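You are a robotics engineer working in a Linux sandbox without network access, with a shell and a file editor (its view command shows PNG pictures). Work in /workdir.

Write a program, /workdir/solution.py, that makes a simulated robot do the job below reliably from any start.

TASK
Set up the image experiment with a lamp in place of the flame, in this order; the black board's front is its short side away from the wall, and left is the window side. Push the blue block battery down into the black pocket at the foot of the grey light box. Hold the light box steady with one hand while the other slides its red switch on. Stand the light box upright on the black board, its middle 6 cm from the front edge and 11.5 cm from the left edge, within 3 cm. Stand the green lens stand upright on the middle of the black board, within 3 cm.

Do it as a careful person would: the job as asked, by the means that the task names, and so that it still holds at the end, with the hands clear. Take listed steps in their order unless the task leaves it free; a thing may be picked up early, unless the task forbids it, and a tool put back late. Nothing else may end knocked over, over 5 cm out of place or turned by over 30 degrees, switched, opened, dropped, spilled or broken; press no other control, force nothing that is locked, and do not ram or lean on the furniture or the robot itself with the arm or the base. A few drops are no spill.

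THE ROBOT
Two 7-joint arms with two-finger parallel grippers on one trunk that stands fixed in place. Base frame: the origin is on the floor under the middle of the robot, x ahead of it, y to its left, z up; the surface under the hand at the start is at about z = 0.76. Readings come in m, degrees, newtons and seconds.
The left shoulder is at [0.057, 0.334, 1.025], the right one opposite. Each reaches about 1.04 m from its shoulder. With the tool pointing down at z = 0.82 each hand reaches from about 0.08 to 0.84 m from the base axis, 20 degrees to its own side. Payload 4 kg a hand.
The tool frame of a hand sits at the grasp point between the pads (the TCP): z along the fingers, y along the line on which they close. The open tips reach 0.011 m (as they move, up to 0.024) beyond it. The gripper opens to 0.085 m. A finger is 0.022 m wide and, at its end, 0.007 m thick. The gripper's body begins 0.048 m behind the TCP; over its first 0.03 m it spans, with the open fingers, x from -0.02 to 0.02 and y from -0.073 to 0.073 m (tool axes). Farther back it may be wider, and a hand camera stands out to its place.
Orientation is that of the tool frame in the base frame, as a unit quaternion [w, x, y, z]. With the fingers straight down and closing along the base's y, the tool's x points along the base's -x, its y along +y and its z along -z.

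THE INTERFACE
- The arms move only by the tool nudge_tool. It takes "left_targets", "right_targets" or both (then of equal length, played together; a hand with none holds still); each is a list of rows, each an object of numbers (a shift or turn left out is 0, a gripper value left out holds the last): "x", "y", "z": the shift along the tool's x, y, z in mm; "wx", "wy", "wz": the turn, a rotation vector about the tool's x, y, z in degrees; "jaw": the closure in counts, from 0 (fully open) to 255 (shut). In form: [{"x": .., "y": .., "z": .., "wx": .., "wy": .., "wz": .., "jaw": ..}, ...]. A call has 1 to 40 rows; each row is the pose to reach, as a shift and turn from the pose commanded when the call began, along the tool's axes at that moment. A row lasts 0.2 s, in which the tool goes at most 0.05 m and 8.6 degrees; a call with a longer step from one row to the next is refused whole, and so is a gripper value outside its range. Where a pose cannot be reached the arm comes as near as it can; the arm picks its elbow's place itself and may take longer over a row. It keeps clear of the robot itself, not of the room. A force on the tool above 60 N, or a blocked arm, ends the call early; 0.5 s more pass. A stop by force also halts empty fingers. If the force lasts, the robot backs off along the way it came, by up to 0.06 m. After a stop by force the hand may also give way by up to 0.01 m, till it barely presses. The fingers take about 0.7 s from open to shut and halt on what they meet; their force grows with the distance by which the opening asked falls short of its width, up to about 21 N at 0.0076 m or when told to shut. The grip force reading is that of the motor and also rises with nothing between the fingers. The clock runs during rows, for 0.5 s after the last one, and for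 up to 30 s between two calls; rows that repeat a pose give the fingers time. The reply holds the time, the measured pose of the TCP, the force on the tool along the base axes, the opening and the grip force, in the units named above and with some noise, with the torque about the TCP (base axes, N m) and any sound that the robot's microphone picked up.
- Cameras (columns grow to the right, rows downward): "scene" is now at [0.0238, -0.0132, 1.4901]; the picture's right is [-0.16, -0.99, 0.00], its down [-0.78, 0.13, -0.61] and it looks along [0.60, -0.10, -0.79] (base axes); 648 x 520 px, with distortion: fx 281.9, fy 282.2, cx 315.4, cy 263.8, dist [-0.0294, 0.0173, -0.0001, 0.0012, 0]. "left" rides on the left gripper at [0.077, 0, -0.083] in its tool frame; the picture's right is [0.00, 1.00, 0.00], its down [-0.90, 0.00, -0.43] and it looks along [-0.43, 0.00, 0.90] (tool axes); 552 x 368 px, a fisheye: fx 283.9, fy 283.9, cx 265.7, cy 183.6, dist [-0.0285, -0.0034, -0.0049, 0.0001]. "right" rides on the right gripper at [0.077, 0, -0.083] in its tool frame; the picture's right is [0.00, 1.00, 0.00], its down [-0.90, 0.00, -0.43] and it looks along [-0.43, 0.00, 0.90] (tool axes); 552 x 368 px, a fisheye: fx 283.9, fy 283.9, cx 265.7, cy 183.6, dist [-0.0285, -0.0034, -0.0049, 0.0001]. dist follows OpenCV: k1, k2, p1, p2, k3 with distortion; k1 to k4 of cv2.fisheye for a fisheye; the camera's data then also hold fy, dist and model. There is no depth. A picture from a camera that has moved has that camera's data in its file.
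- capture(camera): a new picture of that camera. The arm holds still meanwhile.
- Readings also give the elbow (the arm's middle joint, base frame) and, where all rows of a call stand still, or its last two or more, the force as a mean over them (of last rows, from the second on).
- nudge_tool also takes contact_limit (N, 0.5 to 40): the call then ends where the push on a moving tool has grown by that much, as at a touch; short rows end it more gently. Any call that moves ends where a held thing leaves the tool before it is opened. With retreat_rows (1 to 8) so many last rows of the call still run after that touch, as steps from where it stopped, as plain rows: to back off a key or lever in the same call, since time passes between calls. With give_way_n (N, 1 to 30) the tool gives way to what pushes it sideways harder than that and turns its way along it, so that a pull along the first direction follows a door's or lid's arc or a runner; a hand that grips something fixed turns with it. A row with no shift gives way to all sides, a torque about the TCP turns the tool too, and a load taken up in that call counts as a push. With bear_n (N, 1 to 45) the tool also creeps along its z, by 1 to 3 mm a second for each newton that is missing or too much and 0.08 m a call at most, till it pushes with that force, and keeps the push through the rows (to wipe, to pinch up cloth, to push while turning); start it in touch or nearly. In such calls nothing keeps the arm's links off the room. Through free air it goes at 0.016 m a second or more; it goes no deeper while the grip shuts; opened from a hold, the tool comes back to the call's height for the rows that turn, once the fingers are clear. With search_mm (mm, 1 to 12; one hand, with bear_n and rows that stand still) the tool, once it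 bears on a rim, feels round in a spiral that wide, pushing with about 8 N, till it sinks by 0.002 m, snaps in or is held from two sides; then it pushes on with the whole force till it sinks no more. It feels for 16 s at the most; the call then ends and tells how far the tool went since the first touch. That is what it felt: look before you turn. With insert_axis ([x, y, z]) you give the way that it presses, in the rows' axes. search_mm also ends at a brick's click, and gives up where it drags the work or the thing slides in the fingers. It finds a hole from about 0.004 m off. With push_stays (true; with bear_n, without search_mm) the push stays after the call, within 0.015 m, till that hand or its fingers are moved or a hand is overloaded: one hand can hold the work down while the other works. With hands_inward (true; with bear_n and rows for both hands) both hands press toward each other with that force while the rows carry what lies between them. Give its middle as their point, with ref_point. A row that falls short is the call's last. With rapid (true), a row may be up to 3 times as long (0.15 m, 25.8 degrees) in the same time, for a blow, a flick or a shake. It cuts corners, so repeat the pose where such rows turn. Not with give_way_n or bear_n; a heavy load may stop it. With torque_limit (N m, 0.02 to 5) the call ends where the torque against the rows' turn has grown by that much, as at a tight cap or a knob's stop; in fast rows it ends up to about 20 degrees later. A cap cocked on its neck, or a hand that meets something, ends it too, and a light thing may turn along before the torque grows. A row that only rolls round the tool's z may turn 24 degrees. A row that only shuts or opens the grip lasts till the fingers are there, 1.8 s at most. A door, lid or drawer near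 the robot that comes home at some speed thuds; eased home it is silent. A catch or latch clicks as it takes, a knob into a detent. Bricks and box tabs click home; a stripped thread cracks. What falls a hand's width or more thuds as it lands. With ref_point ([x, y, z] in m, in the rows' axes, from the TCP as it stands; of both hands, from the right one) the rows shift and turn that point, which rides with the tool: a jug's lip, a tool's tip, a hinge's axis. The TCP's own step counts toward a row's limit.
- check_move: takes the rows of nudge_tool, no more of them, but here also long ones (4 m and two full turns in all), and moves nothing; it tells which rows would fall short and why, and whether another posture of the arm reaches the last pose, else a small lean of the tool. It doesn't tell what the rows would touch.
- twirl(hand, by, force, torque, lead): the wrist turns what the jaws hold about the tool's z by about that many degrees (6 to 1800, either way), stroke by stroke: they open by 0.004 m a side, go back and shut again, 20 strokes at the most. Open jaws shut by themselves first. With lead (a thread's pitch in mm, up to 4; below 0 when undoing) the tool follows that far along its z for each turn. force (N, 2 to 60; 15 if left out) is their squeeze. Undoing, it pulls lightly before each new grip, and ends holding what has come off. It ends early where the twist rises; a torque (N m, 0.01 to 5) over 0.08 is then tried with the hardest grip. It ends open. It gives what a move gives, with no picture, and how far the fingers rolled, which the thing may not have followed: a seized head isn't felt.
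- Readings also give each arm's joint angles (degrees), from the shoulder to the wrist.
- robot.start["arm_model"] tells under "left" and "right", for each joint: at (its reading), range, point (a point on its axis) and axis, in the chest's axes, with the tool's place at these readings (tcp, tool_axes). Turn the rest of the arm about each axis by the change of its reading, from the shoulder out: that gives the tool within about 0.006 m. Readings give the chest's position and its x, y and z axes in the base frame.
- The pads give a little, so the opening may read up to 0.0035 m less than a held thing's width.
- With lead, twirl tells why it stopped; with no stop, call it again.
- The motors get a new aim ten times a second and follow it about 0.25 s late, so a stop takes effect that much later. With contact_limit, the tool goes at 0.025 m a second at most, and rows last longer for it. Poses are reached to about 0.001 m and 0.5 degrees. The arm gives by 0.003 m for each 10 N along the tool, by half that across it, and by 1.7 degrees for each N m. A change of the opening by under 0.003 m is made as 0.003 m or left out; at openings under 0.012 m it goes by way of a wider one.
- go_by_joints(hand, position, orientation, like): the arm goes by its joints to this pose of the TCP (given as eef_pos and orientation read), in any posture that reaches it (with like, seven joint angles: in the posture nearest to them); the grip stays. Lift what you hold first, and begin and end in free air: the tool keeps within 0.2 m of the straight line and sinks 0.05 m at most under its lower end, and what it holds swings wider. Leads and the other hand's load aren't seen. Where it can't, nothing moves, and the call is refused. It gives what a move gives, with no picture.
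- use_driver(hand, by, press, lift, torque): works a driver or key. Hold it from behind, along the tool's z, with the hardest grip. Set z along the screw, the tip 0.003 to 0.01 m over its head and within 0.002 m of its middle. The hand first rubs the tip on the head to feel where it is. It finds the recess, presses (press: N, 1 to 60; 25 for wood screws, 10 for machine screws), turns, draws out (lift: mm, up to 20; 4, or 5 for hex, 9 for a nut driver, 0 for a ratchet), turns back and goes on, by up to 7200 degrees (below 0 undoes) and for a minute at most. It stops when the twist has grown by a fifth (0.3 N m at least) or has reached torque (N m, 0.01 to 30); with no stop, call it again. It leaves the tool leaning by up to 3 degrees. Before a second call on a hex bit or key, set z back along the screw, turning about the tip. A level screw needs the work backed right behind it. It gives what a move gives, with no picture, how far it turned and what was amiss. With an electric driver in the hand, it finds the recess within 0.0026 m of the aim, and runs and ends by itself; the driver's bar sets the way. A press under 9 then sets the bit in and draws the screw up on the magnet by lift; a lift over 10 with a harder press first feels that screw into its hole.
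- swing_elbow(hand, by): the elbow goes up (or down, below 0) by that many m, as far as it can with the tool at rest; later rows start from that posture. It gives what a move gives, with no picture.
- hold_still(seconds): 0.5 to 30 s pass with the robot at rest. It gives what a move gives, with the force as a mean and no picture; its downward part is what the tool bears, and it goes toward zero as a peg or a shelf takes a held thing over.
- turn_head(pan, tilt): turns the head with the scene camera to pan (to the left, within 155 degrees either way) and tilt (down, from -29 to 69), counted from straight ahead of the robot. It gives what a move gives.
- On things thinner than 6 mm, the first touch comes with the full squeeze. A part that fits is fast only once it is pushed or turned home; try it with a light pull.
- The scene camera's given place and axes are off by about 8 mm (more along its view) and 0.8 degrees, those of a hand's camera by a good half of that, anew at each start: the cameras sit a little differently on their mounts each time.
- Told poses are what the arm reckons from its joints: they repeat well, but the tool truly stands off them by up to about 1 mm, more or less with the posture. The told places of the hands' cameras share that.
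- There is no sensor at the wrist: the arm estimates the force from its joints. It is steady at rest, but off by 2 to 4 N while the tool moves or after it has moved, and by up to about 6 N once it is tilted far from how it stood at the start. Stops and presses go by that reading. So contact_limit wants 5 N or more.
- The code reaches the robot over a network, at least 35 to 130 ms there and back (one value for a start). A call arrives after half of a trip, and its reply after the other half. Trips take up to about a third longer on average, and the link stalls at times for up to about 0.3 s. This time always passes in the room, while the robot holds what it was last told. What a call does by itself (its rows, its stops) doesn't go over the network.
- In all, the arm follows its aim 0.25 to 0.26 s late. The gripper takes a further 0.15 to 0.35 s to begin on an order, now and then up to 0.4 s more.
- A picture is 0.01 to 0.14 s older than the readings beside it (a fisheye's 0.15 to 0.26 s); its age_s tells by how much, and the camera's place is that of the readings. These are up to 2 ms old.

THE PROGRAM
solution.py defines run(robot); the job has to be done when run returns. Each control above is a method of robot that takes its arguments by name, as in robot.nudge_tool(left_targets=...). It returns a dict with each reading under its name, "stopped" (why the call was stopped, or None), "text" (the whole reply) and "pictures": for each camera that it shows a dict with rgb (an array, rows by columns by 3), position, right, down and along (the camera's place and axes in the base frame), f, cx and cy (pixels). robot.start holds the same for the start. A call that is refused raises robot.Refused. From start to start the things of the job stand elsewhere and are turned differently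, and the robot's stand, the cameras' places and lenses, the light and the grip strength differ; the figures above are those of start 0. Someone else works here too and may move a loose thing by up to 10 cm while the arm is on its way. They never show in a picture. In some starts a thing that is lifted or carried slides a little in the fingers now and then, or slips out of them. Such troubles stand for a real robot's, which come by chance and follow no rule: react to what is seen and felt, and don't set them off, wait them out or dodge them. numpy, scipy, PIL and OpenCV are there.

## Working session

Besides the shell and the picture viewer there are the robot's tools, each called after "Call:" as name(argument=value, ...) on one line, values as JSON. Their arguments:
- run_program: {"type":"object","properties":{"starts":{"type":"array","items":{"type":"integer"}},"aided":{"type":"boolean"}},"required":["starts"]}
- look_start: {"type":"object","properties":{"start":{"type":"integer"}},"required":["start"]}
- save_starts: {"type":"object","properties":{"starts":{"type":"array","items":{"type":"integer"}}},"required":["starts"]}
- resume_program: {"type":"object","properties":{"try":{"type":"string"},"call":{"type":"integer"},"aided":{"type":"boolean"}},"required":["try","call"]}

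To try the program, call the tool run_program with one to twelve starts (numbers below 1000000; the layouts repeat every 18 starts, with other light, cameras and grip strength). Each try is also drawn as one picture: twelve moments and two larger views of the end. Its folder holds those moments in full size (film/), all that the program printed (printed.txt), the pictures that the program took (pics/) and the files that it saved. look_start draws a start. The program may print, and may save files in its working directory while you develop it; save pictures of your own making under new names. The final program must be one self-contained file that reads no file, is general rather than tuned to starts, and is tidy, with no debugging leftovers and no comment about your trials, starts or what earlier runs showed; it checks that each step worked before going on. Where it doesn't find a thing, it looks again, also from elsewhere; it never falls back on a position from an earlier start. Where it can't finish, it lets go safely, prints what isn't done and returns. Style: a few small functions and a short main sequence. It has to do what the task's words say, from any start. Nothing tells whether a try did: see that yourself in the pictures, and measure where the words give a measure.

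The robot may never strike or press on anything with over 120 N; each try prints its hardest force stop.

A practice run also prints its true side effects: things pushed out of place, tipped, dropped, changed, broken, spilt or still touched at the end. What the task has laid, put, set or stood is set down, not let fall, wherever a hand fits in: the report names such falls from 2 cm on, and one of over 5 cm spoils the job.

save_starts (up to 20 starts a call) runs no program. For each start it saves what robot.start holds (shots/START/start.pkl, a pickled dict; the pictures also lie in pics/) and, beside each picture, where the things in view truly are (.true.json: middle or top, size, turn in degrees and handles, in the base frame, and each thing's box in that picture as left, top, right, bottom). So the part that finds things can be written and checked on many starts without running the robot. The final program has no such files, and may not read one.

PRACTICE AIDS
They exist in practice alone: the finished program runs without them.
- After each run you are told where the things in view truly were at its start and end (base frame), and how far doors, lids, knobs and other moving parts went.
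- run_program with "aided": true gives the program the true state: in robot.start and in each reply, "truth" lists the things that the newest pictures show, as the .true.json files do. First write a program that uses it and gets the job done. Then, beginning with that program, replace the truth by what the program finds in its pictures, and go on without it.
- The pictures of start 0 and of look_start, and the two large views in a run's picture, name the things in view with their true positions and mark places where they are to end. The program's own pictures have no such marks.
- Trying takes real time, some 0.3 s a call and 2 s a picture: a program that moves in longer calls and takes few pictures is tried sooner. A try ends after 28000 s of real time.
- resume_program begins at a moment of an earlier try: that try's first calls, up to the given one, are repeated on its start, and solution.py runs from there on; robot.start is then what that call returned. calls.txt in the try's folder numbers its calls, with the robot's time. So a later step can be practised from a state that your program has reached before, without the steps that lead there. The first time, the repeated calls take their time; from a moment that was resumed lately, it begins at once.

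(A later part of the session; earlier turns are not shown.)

View /tmp/a.png

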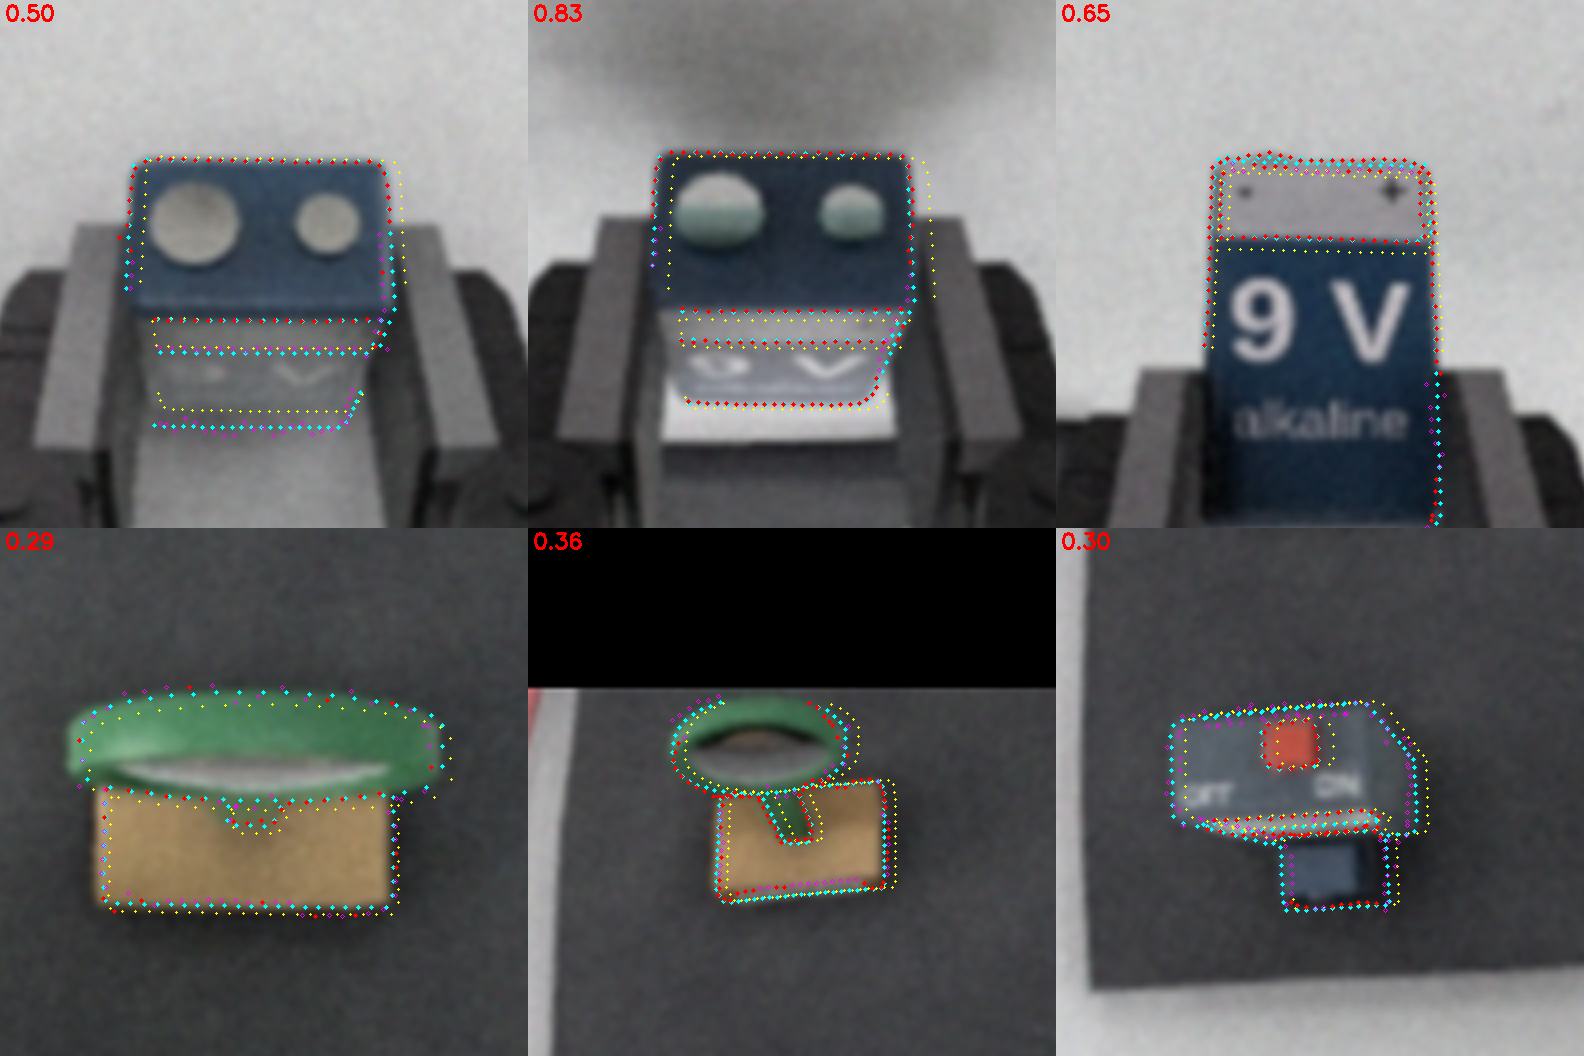

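```bash
cd /workdir; ls; ls dev; ls runs; wc -l dev/*.py; cat dev/p1_shapes.py
```

```text
__pycache__
dev
pics
runs
shots
solution.py
start0
tab.py
aided1.py
crop.py
fitbox.py
fitfing.py
fitrest.py
inhand.py
lib0.py
lib1.py
mkexp.py
mounts.pkl
overlay.py
p1_shapes.py
p2_vision.py
sheet.py
tfind.py
tv.py
vis0.py
002_start0
003_start0
004_start0
005_start1
005_start2
005_start3
005_start4
006_start0
006_start1
006_start3
007_start0
007_start1
007_start3
008_start0
009_start3
010_start3
  133 dev/aided1.py
   12 dev/crop.py
   39 dev/fitbox.py
   34 dev/fitfing.py
   30 dev/fitrest.py
   12 dev/inhand.py
   39 dev/lib0.py
   47 dev/lib1.py
   21 dev/mkexp.py
   15 dev/overlay.py
  222 dev/p1_shapes.py
  211 dev/p2_vision.py
   11 dev/sheet.py
   20 dev/tfind.py
   43 dev/tv.py
   92 dev/vis0.py
  981 total
"""Set up the image experiment: battery in, lamp on, light box and lens stand on the board.

Things are found by fitting their outlines to the hand cameras' pictures. Every step is a
loop of looking and acting, so a thing that was moved or has slipped is simply found again.
The light box's label asks for the battery studs down, so the battery is turned over first.

Poses are 4x4 matrices in the base frame, in m; angles are in degrees; shapes are given in mm.
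"""
import itertools
from collections import namedtuple

import cv2
import numpy as np
from scipy.spatial import ConvexHull
from scipy.spatial.transform import Rotation

TABLE = 0.76
UP = np.array([0.0, 0.0, 1.0])


class Trouble(Exception):
    """Something didn't go as planned, so the step has to be taken up afresh."""


# ---------------------------------------------------------------- geometry

def pose(place=(0, 0, 0), turn=(0, 0, 0)):
    """The pose at a place, turned by a rotation vector."""
    matrix = np.eye(4)
    matrix[:3, :3] = cv2.Rodrigues(np.radians(np.array(turn, float)))[0]
    matrix[:3, 3] = place
    return matrix


def apply(matrix, points):
    return np.asarray(points) @ matrix[:3, :3].T + matrix[:3, 3]


def between(first, second):
    """The second pose as seen from the first."""
    return np.linalg.inv(first) @ second


def raised(matrix, height):
    return pose(UP * height) @ matrix


def altered(matrix, change):
    """A pose shifted by change[:3] and turned about its origin by change[3:], in base axes."""
    result = pose(turn=change[3:]) @ matrix
    result[:3, 3] = matrix[:3, 3] + change[:3]
    return result


def rotation_vector(matrix):
    return Rotation.from_matrix(matrix[:3, :3]).as_rotvec(degrees=True)


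def close(first, second, distance, angle):
    step = between(first, second)
    return np.linalg.norm(step[:3, 3]) < distance and np.linalg.norm(rotation_vector(step)) < angle


def azimuth(direction):
    return np.degrees(np.arctan2(direction[1], direction[0]))


def wrap(angle):
    return (angle + 180) % 360 - 180


def unit(vectors):
    return vectors / np.linalg.norm(vectors, axis=-1, keepdims=True)


# ---------------------------------------------------------------- shapes

# A tone is the mix of red, green and blue that drops across an outline, from inside to outside.
DARK, LIGHT, UNSEEN = np.full(3, -1 / 3), np.full(3, 1 / 3), np.zeros(3)
RED, GREEN, BLUE = np.array([[1, -0.5, -0.5], [-1, 0.7, -0.4], [-1, -0.3, 0.7]])
WOOD, NAVY, SLATE = np.array([[0.8, -0.2, -1], [-0.9, -0.2, 0.3], [-1.6, 0.2, 1.1]])


class Part:
    """A convex piece of a thing or of the hand."""

    def __init__(self, corners, tone=DARK):
        self.corners, self.tone = np.array(corners) / 1000, tone
        self.planes = np.unique(ConvexHull(self.corners).equations.round(7), axis=0)
        mixes = np.random.default_rng(0).dirichlet(np.full(len(corners), 1 / len(corners)), 60)
        self.cloud = np.vstack([self.corners, mixes @ self.corners])

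    def distance(self, points):
        """How far at least each point is from this part; negative inside."""
        return (points @ self.planes[:, :3].T + self.planes[:, 3]).max(-1)

    def hides(self, eye, points):
        """Which points lie in or behind this part, seen from the eye."""
        rate = (points - eye) @ self.planes[:, :3].T + 1e-12
        crossing = -(self.planes @ np.r_[eye, 1]) / rate
        enter = np.where(rate < 0, crossing, -np.inf).max(1)
        leave = np.where(rate > 0, crossing, np.inf).min(1)
        return (enter < leave) & (enter < 0.997) & (leave > 0)

    def rim(self, eye, spacing):
        """Evenly spaced points on the part's outline, and the outline's direction at each."""
        rays = self.corners - eye
        along = unit(rays.mean(0))
        across = unit(np.cross(along, (0.3, 0.5, 0.81)))
        flat = rays @ np.c_[across, np.cross(along, across)] / np.abs(rays @ along)[:, None]
        loop = self.corners[cv2.convexHull(np.float32(1000 * flat), returnPoints=False)[:, 0]]
        sides = np.roll(loop, -1, 0) - loop
        marks = np.r_[0, np.cumsum(np.linalg.norm(np.cross(sides, along), axis=1))]
        at = np.arange(spacing / 2, marks[-1], spacing)
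        k = np.searchsorted(marks, at) - 1
        return loop[k] + sides[k] * ((at - marks[k]) / np.diff(marks)[k])[:, None], unit(sides[k])


def block(xs, ys, zs, tone=DARK, bevel=0.0):
    corners = np.array(list(itertools.product(xs, ys, zs)), float)
    inward = bevel * np.sign(corners.mean(0) - corners)
    return Part(np.unique(np.vstack([corners + inward * (1 - e) for e in np.eye(3)]), axis=0), tone)


def disc(radius, ys, height, tone):
    angles = np.linspace(0, 2 * np.pi, 24, endpoint=False)
    return Part([(radius * np.cos(a), y, height + radius * np.sin(a)) for a in angles for y in ys], tone)


# The coloured patch that a thing is spotted by: its colour's measure, its place and its area.
Mark = namedtuple("Mark", "tint place area")


class Thing:
    """A thing's parts in its own frame. It is held by the first part, `hold` above its middle.

    `falls` are the turns that lay it down; `jaw_costs` rate a grip along its x, y and z.
    """

    def __init__(self, name, parts, mark=None, falls=(), hold=0, jaw_costs=(0, 2, 4)):
        self.name, self.parts, self.mark, self.hold, self.jaw_costs = name, parts, mark, hold, jaw_costs
        self.cloud = np.vstack([part.cloud for part in parts])
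        self.size = np.linalg.norm(np.ptp(self.cloud, axis=0))
        self.middle, self.widths = parts[0].corners.mean(0), np.ptp(parts[0].corners, axis=0)
        self.rests = [self.grounded(pose(turn=turn), 0) for turn in [(0, 0, 0), *falls]]

    def grounded(self, at, floor):
        """The pose raised or lowered so that the thing touches a level floor."""
        return raised(at, floor - apply(at, self.cloud)[:, 2].min())

    def outline(self, eye):
        """Points, directions and tones of the parts' outlines, as far as the eye sees them."""
        rims = [part.rim(eye, self.size / 45) for part in self.parts]
        points, directions = (np.vstack(column) for column in zip(*rims))
        owner = np.repeat(np.arange(len(rims)), [len(rim[0]) for rim in rims])
        tones = np.array([part.tone for part in self.parts])[owner]
        hidden = np.any([part.hides(eye, points) & (owner != k) for k, part in enumerate(self.parts)], 0)
        seen = tones.any(1) & ~hidden
        return points[seen], directions[seen], tones[seen]


def redness(r, g, b):
    return (r - np.maximum(g, b)) / (r + g + 0.1)


def greenness(r, g, b):
    return 2 * (g - np.maximum(r, b)) / (r + g + 0.1)


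def blueness(r, g, b):
    return 1.3 * (b - r) / (r + b + 0.1)


def light_box(switch_x, tone):
    """x runs from OFF to ON, y from the pocket to the arrow; the origin is under the body."""
    return Thing("light box", [
        block((-30, 30), (-15, 15), (0, 116), tone, bevel=1.9),
        block((-17.6, 17.6), (-41.6, -15), (0, 28.5), bevel=0.6),
        block((switch_x - 7, switch_x + 7), (-2.8, 9), (116, 128), RED, bevel=1.2),
        block((-25.3, 25.3), (-15.2, -15.1), (66.7, 103.4), LIGHT),
        block((-22.3, 22.3), (15.1, 15.6), (68.2, 112.7)),
    ], Mark(redness, np.array([switch_x, 3, 123]) / 1000, 220e-6),
        falls=[(-90, 0, 0), (107, 0, 0), (0, 90, 0), (0, -90, 0)], hold=0.038, jaw_costs=(0, 2, 999))


def lens_stand(name, tone, tint):
    """The ring stands in the x-z plane; the origin is under the foot."""
    return Thing(name, [
        disc(29, (-4, 4), 91, tone),
        block((-5, 5), (-4, 4), (14, 62), tone),
        block((-33, 33), (-22, 22), (0, 14), WOOD, bevel=0.6),
    ], Mark(tint, 0.084 * UP, 900e-6), falls=[(101, 0, 0), (0, 92.5, 0)], hold=-0.003, jaw_costs=(0, 40, 999))


# x runs from the + stud to the - stud and z toward the studs; the origin is in the middle.
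BATTERY = Thing("battery", [
    block((-13.2, 13.2), (-8.7, 8.7), (-24.2, 21.2), NAVY, bevel=0.8),
    block((-12, 12), (8.75, 8.8), (9.6, 20), LIGHT),
    block((-12, 12), (-8.8, -8.75), (9.6, 20), LIGHT),
    block((-9.2, 10.5), (-3.5, 3.5), (21.2, 24.4), UNSEEN),
], Mark(blueness, -0.002 * UP, 800e-6), falls=[(90, 0, 0), (0, 90, 0), (180, 0, 0)], hold=0.008)
BOX, LIT_BOX = light_box(-8, DARK), light_box(8, SLATE)
LENS = lens_stand("green lens stand", GREEN, greenness)
OTHER_LENS = lens_stand("blue lens stand", BLUE, blueness)
# x runs from the front toward the wall; the origin is under the middle.
BOARD = Thing("black board", [block((-216, 216), (-110, 110), (0, 15))])
# The battery in the light box's frame: studs down on the pocket's floor, + under the + sign.
SEAT = pose((0, -0.0288, 0.0285), (180, 0, 0))


def gripper(width):
    """The fingers, their links and the palm in the tool frame, at that opening."""
    inner = 500 * width - 1
    fingers = [block((-11.5, 11.5), (s * inner, s * (inner + 11)), (-25, 24 - 0.006 * inner ** 2))
               for s in (-1, 1)]
    links = [Part([(x, s * y, z) for x in (-20, 20)
                   for y, z in ((inner + 3, -22), (inner + 25, -15), (10, -55), (66, -55))]) for s in (-1, 1)]
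    return fingers + links + [block((-22, 22), (-45, 45), (-80, -46))]


CAMERA_AND_WRIST = [block((30, 100), (-50, 50), (-125, -72)), block((-45, 45), (-45, 45), (-200, -80)),
                    block((-45, 45), (-45, 45), (-330, -200))]
```

```bash
cd /workdir; cat dev/p2_vision.py
```

```text
# ---------------------------------------------------------------- seeing

Fit = namedtuple("Fit", "pose quality edges")
Edges = namedtuple("Edges", "points pixels normals weights")
# How far a fit may shift and turn a pose; HELD is in the tool's axes.
RESTING = np.diag([0.02, 0.02, 0.0003, 0.1, 0.1, 15])
LEANING = np.diag([0.02, 0.02, 0.004, 8, 8, 15])
HELD = np.diag([0.005, 0.003, 0.005, 1.5, 8, 1.5])


class View:
    """One picture of a hand's fisheye camera, with the table's white scaled to 1.

    `mount` corrects the camera's told pose; `blockers` are (thing, pose, parts) that hide things.
    """

    def __init__(self, picture, mount, blockers):
        axes = np.c_[picture["right"], picture["down"], picture["along"]]
        self.told = pose(picture["position"], rotation_vector(axes))
        self.camera, self.blockers = self.told @ mount, blockers
        self.focal = np.array([picture["f"], picture["fy"]])
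        self.centre = np.array([picture["cx"], picture["cy"]])
        self.bend = np.r_[np.array(picture["dist"])[::-1], 1]
        image = cv2.GaussianBlur(np.float32(picture["rgb"]), (0, 0), 0.7)
        level = image.min(2)
        self.image = image / np.median(image[level >= np.percentile(level, 65)], axis=0)

    @property
    def eye(self):
        return self.camera[:3, 3]

    def project(self, points, camera=None):
        local = apply(np.linalg.inv(self.camera if camera is None else camera), points)
        off = np.linalg.norm(local[..., :2], axis=-1, keepdims=True) + 1e-12
        angle = np.arctan2(off, local[..., 2:])
        return self.centre + self.focal * local[..., :2] / off * angle * np.polyval(self.bend, angle ** 2)

    def on_level(self, pixel, height):
        """Where a pixel's ray meets the level plane at that height."""
        off = (pixel - self.centre) / self.focal
        angle = radius = np.linalg.norm(off) + 1e-12
        for _ in range(5):
            angle = radius / np.polyval(self.bend, angle ** 2)
        ray = self.camera[:3, :3] @ np.r_[off / radius * np.sin(angle), np.cos(angle)]
        return self.eye + ray * (height - self.eye[2]) / min(ray[2], -1e-3)

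    def scale(self, point):
        """Pixels per metre at that point."""
        return self.focal[0] / np.linalg.norm(point - self.eye)

    def colours(self, pixels):
        grid = np.float32(pixels).reshape(-1, pixels.shape[-2], 2)
        found = cv2.remap(self.image, grid, None, cv2.INTER_LINEAR, borderMode=cv2.BORDER_REPLICATE)
        return found.reshape(*pixels.shape[:-1], 3)

    def shows(self, thing, points):
        """Which of a thing's points are in the picture and not behind something else."""
        pixels = self.project(points)
        seen = ((pixels > 3) & (pixels < np.array(self.image.shape[1::-1]) - 4)).all(1)
        seen &= np.linalg.norm(pixels - self.centre, axis=1) < 0.93 * self.focal[0]
        for other, at, parts in self.blockers:
            if other is not thing:
                eye, local = (apply(np.linalg.inv(at), p) for p in (self.eye, points))
                seen &= ~np.any([part.hides(eye, local) for part in parts], 0)
        return seen

    def outline(self, thing, at):
        """The outline in view: points, pixels, outward normals, tones, and how far it's to be trusted."""
        points, directions, tones = thing.outline(apply(np.linalg.inv(at), self.eye))
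        keep = self.shows(thing, apply(at, points))
        pixels, ahead = (self.project(apply(at, points[keep] + d)) for d in (0, 1e-4 * directions[keep]))
        trust = min(1, 0.5 + keep.mean()) if keep.sum() > max(12, 0.3 * len(keep)) else 0
        return points[keep], pixels, unit(ahead - pixels)[:, ::-1] * (1, -1), tones[keep], trust


def solve(residuals, x, tolerance):
    """Robust least squares, from x on, for parameters that are expected within 1 of zero."""
    for _ in range(3):
        r = residuals(x)
        slope = np.array([(residuals(x + e) - r) / 1e-3 for e in 1e-3 * np.eye(len(x))])
        weighted = slope / (tolerance ** 2 + r ** 2)
        x = x - np.linalg.solve(weighted @ slope.T + np.eye(len(x)), weighted @ r + x)
    return x


def find_edges(view, thing, at, reach):
    """The picture's edges within reach (pixels) of the thing's outline; None if too little shows."""
    points, pixels, normals, tones, trust = view.outline(thing, at)
    if not trust:
        return None
    steps = np.arange(-reach - 1, reach + 1.01, 0.5)
    profile = (view.colours(pixels[:, None] + normals[:, None] * steps[:, None]) * tones[:, None]).sum(2)
    drop = profile[:, :-2] - profile[:, 2:]
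    before, here, after, steps = drop[:, :-2], drop[:, 1:-1], drop[:, 2:], steps[2:-2]
    peaks = here * ((here >= before) & (here >= after))
    best = np.arange(len(points)), np.argmax(peaks * np.exp(-(steps / reach) ** 2), 1)
    bulge = np.maximum(2 * here - before - after, 1e-6)[best]
    offsets = steps[best[1]] + np.clip(0.25 * (after - before)[best] / bulge, -0.5, 0.5)
    weights = trust * np.clip((peaks[best] - 0.015) / 0.03, 0, 1)
    return Edges(points, pixels + normals * offsets[:, None], normals, weights)


def misses(view, edges, at, camera=None):
    """How far (pixels) the outline at that pose lies from the edges that were found."""
    return ((view.project(apply(at, edges.points), camera) - edges.pixels) * edges.normals).sum(1)


def refine(view, thing, guess, leeway):
    """Pull a guessed pose onto the picture's edges. Quality is the share of the outline that fits."""
    x, scale = np.zeros(6), view.scale(apply(guess, thing.middle))
    for reach in np.geomspace(max(5, 0.05 * thing.size * scale), 2, 4).round():
        edges = find_edges(view, thing, altered(guess, leeway @ x), reach)
        if edges is None:
            return Fit(guess, 0, None)
        x = solve(lambda y: edges.weights * misses(view, edges, altered(guess, leeway @ y)), x, reach / 4)
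    at, tolerance = altered(guess, leeway @ x), max(0.7, 0.0006 * scale)
    return Fit(at, np.mean(edges.weights * np.exp(-0.5 * (misses(view, edges, at) / tolerance) ** 2)), edges)


def best_shift(view, thing, at):
    """The outline's contrast at its best small shift across the view, and the pose so shifted."""
    _, pixels, normals, tones, trust = view.outline(thing, at)
    if not trust:
        return 0, at
    middle = apply(at, thing.middle)
    step = max(1.2, view.scale(middle) * thing.size / 45)
    shifts = step * (np.indices((9, 9)).reshape(2, -1).T - 4)
    inside, outside = (view.colours(pixels + shifts[:, None] + s * step * normals) for s in (-1, 1))
    scores = trust * np.clip(((inside - outside) * tones).sum(2) / 0.2, -0.5, 1).mean(1)
    moved = view.on_level(view.project(middle) + shifts[scores.argmax()], middle[2])
    return scores.max(), pose(moved - middle) @ at


def best_of(fits):
    return max(fits, key=lambda fit: fit.quality, default=Fit(None, 0, None))


def best_fit(view, thing, guesses, leeway):
    """Rank guessed poses by contrast, refine the most promising, and return the best fit."""
    ranked = sorted((best_shift(view, thing, at) for at in guesses), key=lambda pair: -pair[0])
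    return best_of(refine(view, thing, at, leeway) for score, at in ranked[:8] if score > 0.15)


def patches(view, thing):
    """Pixels at the middle of patches that have the colour and about the size of a thing's mark."""
    tint, found = thing.mark.tint(*view.image.transpose(2, 0, 1)), []
    for level in (0.3, 0.2, 0.11):
        mask = cv2.morphologyEx(np.uint8(tint > level), cv2.MORPH_CLOSE, np.ones((3, 3)))
        _, _, stats, middles = cv2.connectedComponentsWithStats(mask)
        for area, pixel in zip(stats[1:, 4], middles[1:]):
            place = view.on_level(pixel, TABLE + 0.02)
            scale = view.scale(place)
            if (area > 5 and 0.2 < area / scale ** 2 / thing.mark.area < 5
                    and 0.1 < place[0] < 1.1 and abs(place[1]) < 0.6 and view.shows(thing, place[None])[0]
                    and all(np.linalg.norm(pixel - other) > 0.007 * scale for other in found)):
                found.append(pixel)
    return found


def guesses_at(view, thing, pixel, rests, floor):
    """Poses all round, in each way of resting, that put the thing's mark on that pixel."""
    for rest, yaw in itertools.product(rests, range(0, 360, 12)):
        at = pose(UP * floor, (0, 0, yaw)) @ rest
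        mark = apply(at, thing.mark.place)
        yield pose(view.on_level(pixel, mark[2]) - mark) @ at


def board_guesses():
    for x, y, yaw in itertools.product(np.arange(0.6, 1, 0.07), np.arange(-0.28, 0.3, 0.07), range(-24, 25, 8)):
        yield pose((x, y, TABLE), (0, 0, yaw))


def surface(view, thing, at, points):
    """The colours at points (mm) of a thing's surface, or None if they aren't all in view."""
    points = apply(at, np.array(points) / 1000)
    return view.colours(view.project(points)) if view.shows(thing, points).all() else None


def plus_lead(view, at):
    """How much more the battery's + end looks like a + than its - end does; 0 if it can't be read."""
    eye = apply(np.linalg.inv(at), view.eye)
    grid = itertools.product((-8.2, 8.2), np.linspace(-2.4, 2.4, 13), np.linspace(14.6, 19, 12))
    colours = surface(view, BATTERY, at, [(x + dx, np.copysign(8.8, eye[1]), z) for x, dx, z in grid])
    if colours is None or abs(unit(eye)[1]) / np.linalg.norm(eye) < 2.8:
        return 0
    signs = colours.mean(1).reshape(2, 13, 12)
    rows = signs / np.percentile(signs, 85, axis=1, keepdims=True)
    stroke = (1 - rows.mean(2)).max(1)
    return stroke[0] - stroke[1]


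def better_mount(views, fits, thing, mount):
    """The camera's mounting error that makes several views of one thing agree, and the thing's pose."""
    leeway, x = np.repeat([0.004, 0.7], 3), np.zeros(12)
    edges = [fit.edges for fit in fits]

    def unpack(y):
        return mount @ pose(*np.split(leeway * y[:6], 2)), altered(fits[-1].pose, RESTING @ y[6:])

    def residuals(y):
        trial, at = unpack(y)
        return np.concatenate([e.weights * misses(v, e, at, v.told @ trial) for v, e in zip(views, edges)])

    for tolerance in (4, 1.5, 0.7, 0.5):
        x = solve(residuals, x, tolerance)
        for view in views:
            view.camera = view.told @ unpack(x)[0]
        edges = [find_edges(view, thing, unpack(x)[1], 2 + tolerance // 1) or e for view, e in zip(views, edges)]
    return unpack(x)
```

```bash
cd /workdir; cat dev/aided1.py; cat dev/tv.py; cat dev/overlay.py; cat dev/inhand.py
```

```text
import numpy as np, cv2, pickle, re
from scipy.spatial.transform import Rotation as Rot
TABLE=0.76
def quat_R(q): return Rot.from_quat([q[1],q[2],q[3],q[0]]).as_matrix()
def Rz(d): return Rot.from_euler('z',d,degrees=True).as_matrix()
def Ry(d): return Rot.from_euler('y',d,degrees=True).as_matrix()
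def wrap(a): return (a+180)%360-180
def attitude(heading,pitch=0): return Rz(heading)@Ry(-pitch)@np.diag([-1.,1,-1])
def jaw(w): return int(np.clip(round(255*(1-w/0.085)),0,255))
KEYS=('x','y','z','wx','wy','wz')
LOG=[]
class Hand:
    def __init__(s,robot,side):
        s.r=robot; s.side=side; s.heading=0.; s.pitch=0.; s.take(robot.start)
    def take(s,rep):
        s.rep=rep; s.p=np.array(rep[s.side+'_eef_pos']); s.R=quat_R(rep[s.side+'_orientation'])
        s.width=rep[s.side+'_width']; s.force=np.array(rep[s.side+'_contact_force'])
        y=s.R[:,1]; s.heading+=wrap(np.degrees(np.arctan2(-y[0],y[1]))-s.heading)
        z=Rz(-s.heading)@s.R[:,2]; s.pitch=np.degrees(np.arctan2(z[0],-z[2]))
    def log(s,what):
        extra=[l for l in s.rep['text'].split('\n') if not re.match(r'(t:|left_|right_|chest|head|left joints|right joints)',l)]
        print(f"{s.rep['t']:.1f}",s.side[0],what,s.p.round(4),f'h{s.heading:.0f} p{s.pitch:.0f} w{s.width*1000:.1f}',s.force,np.round(s.rep[s.side+'_joint angles']).astype(int),' | '.join(extra)[:200])
    def move(s,p=None,heading=None,pitch=None,step=0.04,turn=7,width=None,about=None,**kw):
        p=s.p if p is None else np.array(p,float)
        a=np.r_[s.p,s.heading,s.pitch]; b=np.r_[p,s.heading if heading is None else heading,s.pitch if pitch is None else pitch]
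        n=max(1,int(np.ceil(max(np.linalg.norm(b[:3]-a[:3])/step,np.linalg.norm(b[3:]-a[3:])/turn))))
        way=[a+(b-a)*i/n for i in range(1,n+1)]
        for k in range(0,n,22):
            rows=[]
            for w in way[k:k+22]:
                r=dict(zip(KEYS,map(float,np.r_[s.R.T@(w[:3]-s.p)*1000,Rot.from_matrix(s.R.T@attitude(*w[3:])).as_rotvec(degrees=True)])))
                if width is not None: r['jaw']=jaw(width)
                rows.append(r)
            s.heading=w[3]
            s.take(s.r.nudge_tool(**{s.side+'_targets':rows},**kw))
            if s.rep['stopped']: break
        s.log('move err %.1f'%(1000*np.linalg.norm(s.p-p)))
    def grip(s,width):
        s.take(s.r.nudge_tool(**{s.side+'_targets':[{'jaw':jaw(width)}]})); s.log('grip')
    def press(s,**kw):
        n=kw.pop('n',8)
        s.take(s.r.nudge_tool(**{s.side+'_targets':[{'x':0}]*n},**kw)); s.log('press')
    def look(s,tag=''):
        c=s.r.capture(camera=s.side)
        LOG.append(dict(side=s.side,pic=c['pictures'][s.side],truth=c.get('truth'),p=s.p,R=s.R,width=s.width,tag=tag))
        return c
def truth(c): return {t['name']:t for t in c['truth']}
U=np.array([0,0,1.])
LENS='medium-focus convex lens stand'
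def short(t): return (t['centre'],t.get('yaw'),t.get('tilt'))
def see(H,name,tag=''):
    t=truth(H.look(tag or name)).get(name); print('   see',name,t and short(t)); return t
def run(robot):
    try: job(robot)
    finally: pickle.dump(LOG,open('log.pkl','wb'))
def job(robot):
    L,R=Hand(robot,'left'),Hand(robot,'right')
    T=truth(robot.start)
    bat=T['block battery']; box=T['light box']; lens=T[LENS]
    flip=np.array([0.33,-0.03,TABLE]); work=np.array([0.42,0.13,TABLE])
    L.move([0.4,0.4,1.05],30)
    R.move([0.36,-0.1,1.1],-180); R.look('survey')
    for k in range(2):
        c=np.r_[bat['centre'][:2],TABLE]
        h0=bat['yaw']+90; h0=h0-360 if h0>20 else h0
        h1=0
        if h0<-120: h0,h1=(h0,-180) if False else (h0,0)
        if h0<-270: h0+=180; h1=-180
        R.move(c+U*0.17,h0,0,width=0.05); bat=see(R,'block battery')
    c=np.r_[bat['centre'][:2],TABLE]
    R.move(c+U*0.09); see(R,'block battery'); R.move(c+U*0.05); R.grip(0); see(R,'block battery','held')
    R.move(c+U*0.07,step=0.01); R.move(flip+U*0.07,h1,step=0.02); see(R,'block battery','held'); R.move(flip+U*0.04,contact_limit=5); R.grip(0.05); R.move(flip+U*0.13)
    R.move(flip+U*0.13,0); see(R,'block battery')
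    # box
    R.move([0.33,-0.2,1.0],0,0)
    for k in range(2):
        yaw=box['yaw']; bc=np.r_[box['centre'][:2],TABLE]+Rz(yaw)@[0,0.0135,0]
        h0=(yaw+90)%180; h0+=180*(h0<20)
        h1=h0+wrap(-90-yaw)
        if h1<0: h0+=180;h1+=180
        L.move(bc+U*0.22,h0,0); box=see(L,'light box')
    bc=np.r_[box['centre'][:2],TABLE]+Rz(yaw)@[0,0.0135,0]
    L.move(bc+U*0.16); see(L,'light box'); L.move(bc+U*0.105); L.grip(0); see(L,'light box','held')
    L.move(bc+U*0.125,step=0.01); L.move(work+U*0.125,h1,step=0.02); see(L,'light box','held'); L.move(work+U*0.095,contact_limit=5); L.grip(0.085); L.move(work+U*0.22)
    L.move([0.4,0.45,1.0],270,0)
    R.move(work+[-0.03,-0.02,0.19],0,0); see(R,'light box')
    R.move(work+[-0.02,-0.03,0.17],-50,0); see(R,'light box')
    R.move(work+[0.02,-0.03,0.19],-110,0); see(R,'light box')
    R.move(work+[-0.03,0,0.19],0,-25); see(R,'light box')
    R.move(work+[-0.07,0,0.11],0,30); see(R,'light box')
    R.move(work+[-0.07,-0.05,0.17],0,0)
    # tip 1
    R.move(flip+[0.03,0,0.13],0,-25); c=np.r_[see(R,'block battery')['centre'][:2],TABLE]
    R.move(c+[0.04,0,0.08],0,-55); see(R,'block battery')
    R.move(c+[0.018,0,0.04],step=0.02); R.grip(0); see(R,'block battery','held')
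    R.move(c+[0.018,0,0.06],step=0.02); R.move(c+[-0.015,0,0.045],0,35); see(R,'block battery','held')
    R.move(c+[-0.015,0,0.022],contact_limit=5); R.grip(0.05); R.move(c+[-0.015,0,0.08]); see(R,'block battery')
    R.move(c+[0.02,0,0.08],0,-25)
    c=np.r_[see(R,'block battery')['centre'][:2],TABLE]
    # tip 2
    R.move(c+[0.05,0,0.06],0,-55); see(R,'block battery')
    R.move(c+[0.03,0,0.024],step=0.02); R.grip(0); see(R,'block battery','held')
    R.move(c+[0.03,0,0.06],step=0.02); R.move(c+[0,0,0.10],0,35); see(R,'block battery','held')
    R.move(work+[-0.09,-0.03,0.095],step=0.02); see(R,'block battery','held')
    well=np.array(truth(R.look('held'))['light box battery well']['top'])
    above=np.r_[well[:2],TABLE]+[-0.024+0.00875,0,0.095]
    R.move(above,step=0.01); see(R,'block battery','held')
    R.move(above-U*0.045,contact_limit=10); see(R,'block battery','held')
    R.grip(0.05); R.move(R.p+[-0.03,0,0.04],step=0.02); see(R,'block battery','in')
    R.move(work+[-0.04,-0.06,0.2],0,10); see(R,'light box')
    L.move(work+[0,0.13,0.14],270,50,width=0.06); see(L,'light box')
    L.move(work+[0,0.035,0.08],step=0.02); L.grip(0)
    sw=np.array(see(R,'light box switch')['centre'])
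    R.move(sw+U*0.06,0,0,width=0.03); R.look('switch')
    R.move(sw+U*0.021,step=0.02); R.grip(0.02)
    R.move(sw+U*0.021+[0,-0.025,0],contact_limit=12,step=0.002)
    R.move(R.p+[0,0.004,0]);R.move(R.p+U*0.06); see(R,'light box switch')
    R.move([0.45,-0.2,1.1],-180,0,width=0.085); R.look('board')
    L.grip(0.06); L.move(work+[0,0.13,0.14]); L.move(work+[0,0.05,0.24],180,-25,width=0.085); box=see(L,'light box')
    board=see(R,'base board'); b=np.r_[board['centre'][:2],TABLE]; byaw=(board['yaw'])%180-90
    goal=b+Rz(byaw)@[-0.15,0,0]
    L.move(work+[-0.02,0,0.16]); see(L,'light box'); L.move(work+[-0.003,0,0.105]); L.grip(0); see(L,'light box','held')
    L.move(L.p+U*0.035,step=0.01); L.move(goal+U*0.14,180+byaw,step=0.02); see(L,'light box','held')
    L.move(goal+U*0.11,contact_limit=5); L.grip(0.085); L.move(L.p+[-0.03,0,0.08]); see(L,'light box')
    L.move([0.4,0.35,1.05])
    for k in range(2):
        c=np.r_[lens['centre'][:2],TABLE]; h=-180+(lens['yaw']+90+90)%180-90
        R.move(c+U*0.22+Rz(h)@[0.04,0,0],h,-35 if k else -10); lens=see(R,LENS)
    c=np.r_[lens['centre'][:2],TABLE]
    R.move(c+U*0.15+Rz(h)@[0.03,0,0]); see(R,LENS); R.move(c+U*0.098+Rz(h)@[0.005,0,0],step=0.02); R.grip(0); see(R,LENS,'held')
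    R.move(R.p+U*0.16,step=0.02); R.move(np.r_[b[0]-0.005,b[1],R.p[2]],-180+byaw,step=0.02); see(R,LENS,'held'); R.move(R.p-U*0.12,step=0.02)
    R.move(R.p-U*0.04,contact_limit=5); R.grip(0.085); R.move(R.p+[-0.04,0,0.06]); see(R,LENS)
    R.move([0.55,-0.15,1.1],-180,-20); R.look('end')
import sys,pickle,json,time,glob
exec(open('dev/p1_shapes.py').read()+open('dev/p2_vision.py').read())
LN='medium-focus convex lens stand'
def true_pose(t):
    n=t['name']; c=np.array(t['centre']); R=pose(turn=(0,0,t['yaw']))
    if n=='block battery':
        k=t['tilt']; return pose(c)@R@pose(turn=(k if k>20 else 0,0,0))
    if n=='light box': return pose(c)@R@pose((0,0.0135,-0.058))
    if n=='base board': return pose(c-[0,0,0.0075],(0,0,t['yaw']%180-90))
    return pose(c)@R@pose((0,0,-0.06))
def scene(l):
    T={t['name']:t for t in l['truth']}; at={}
    for n,th in (('block battery',BATTERY),('light box',BOX),(LN,LENS),('concave lens stand',OTHER_LENS),('base board',BOARD)):
        if n in T:
            if th is BOX and T.get('light box switch',{}).get('now',0)>0.008: th=LIT_BOX
            at[th]=true_pose(T[n])
    return at
def view_of(l,mount,at):
    tool=np.eye(4); tool[:3,:3]=l['R']; tool[:3,3]=l['p']
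    return View(l['pic'],mount,[(None,tool,gripper(l['width']))]+[(th,a,th.parts) for th,a in at.items() if th is not BOARD]),tool
def err(a,b):
    d=between(a,b); return '%5.1f %5.1f %5.1f r%4.1f'%(*(1000*(b[:3,3]-a[:3,3])),np.linalg.norm(rotation_vector(d)))
def calib(L,idx,th):
    vs,fs=[],[]
    for i in idx:
        at=scene(L[i]); v,_=view_of(L[i],np.eye(4),at); f=best_fit(v,th,[at[th]],LEANING); vs.append(v); fs.append(f)
    fs[-1]=best_fit(vs[-1],th,[at[th]],RESTING)
    m,p=better_mount(vs,fs,th,np.eye(4)); print('calib',[round(f.quality,2) for f in fs],(m[:3,3]*1000).round(1),rotation_vector(m).round(2),err(at[th],p),[round(refine(v,th,p,RESTING).quality,2) for v in vs])
    return m
if __name__=='__main__':
  for r in sys.argv[1:]:
    L=pickle.load(open(f'runs/{r}/log.pkl','rb'))
    M={'right':calib(L,range(12,17),BOX),'left':calib(L,(7,9,11,32,37,39),BOX) if 0 else None}
    for i,l in enumerate(L):
        if l['side']=='left': continue
        at=scene(l); v,tool=view_of(l,M['right'],at); out=[]
        for th,a in at.items():
            if th is OTHER_LENS: continue
            held=l['tag']=='held' and np.linalg.norm(apply(a,th.middle)-l['p'])<0.045
            g=altered(a,np.array([0.002,-0.002,0,0,0,3]))
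            f=refine(v,th,altered(a,np.array([0,0,0.002,0,0,0])),np.kron(np.eye(2),tool[:3,:3])@HELD) if held else best_fit(v,th,[g],RESTING)
            if f.quality>0: out.append('%s%s q%.2f %s'%(th.name[:3],'*' if held else ' ',f.quality,err(a,f.pose))+(' P%.2f'%plus_lead(v,f.pose) if th is BATTERY else ''))
        print('%2d'%i,' | '.join(out))
def overlay(v,th,at,fit=None,half=70,z=4):
    c=v.project(apply(at,th.cloud.mean(0))); x0,y0=(c-half).round().astype(int)
    M=np.array([[z,0,-z*x0+(z-1)/2],[0,z,-z*y0+(z-1)/2]],float)
    im=cv2.warpAffine(np.uint8(np.clip(v.image*200,0,255)),M,(2*half*z,2*half*z),flags=cv2.INTER_CUBIC)
    P=lambda p:tuple((M[:,:2]@p+M[:,2]).round().astype(int).tolist())
    for p in v.outline(th,at)[1]: cv2.circle(im,P(p),1,(255,255,0),-1)
    if fit is not None and fit.edges is not None:
        for p in v.project(apply(fit.pose,fit.edges.points)): cv2.circle(im,P(p),2,(0,255,255),-1)
        for p,w in zip(fit.edges.pixels,fit.edges.weights): cv2.circle(im,P(p),2,(255,0,0) if w>0.5 else (255,0,255),-1 if w>0.5 else 1)
        cv2.putText(im,'%.2f'%fit.quality,(5,20),0,0.7,(255,0,0),2)
    return im
def sheet(ims,cols,name='/tmp/a.png'):
    from PIL import Image
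    ims=list(ims)+[0*ims[0]]*(-len(ims)%cols)
    Image.fromarray(np.vstack([np.hstack(ims[k:k+cols]) for k in range(0,len(ims),cols)])).save(name)
import pickle,sys,glob,numpy as np
for f in sorted(glob.glob('runs/00[3-6]_start*/log.pkl')):
    L=pickle.load(open(f,'rb')); out=[]; prev=None
    for i,l in enumerate(L):
        if l['tag']!='held': prev=None; continue
        T={t['name']:t for t in l['truth']}
        n='block battery' if l['width']<0.03 else ('light box' if l['side']=='left' else 'medium-focus convex lens stand')
        if n not in T: continue
        loc=l['R'].T@(np.array(T[n]['centre'])-l['p'])*1000
        if prev is None: prev=loc; out.append('| '+n[:7])
        else: out.append(str((loc-prev).round().astype(int)))
    print(f[5:15],' '.join(out))
```

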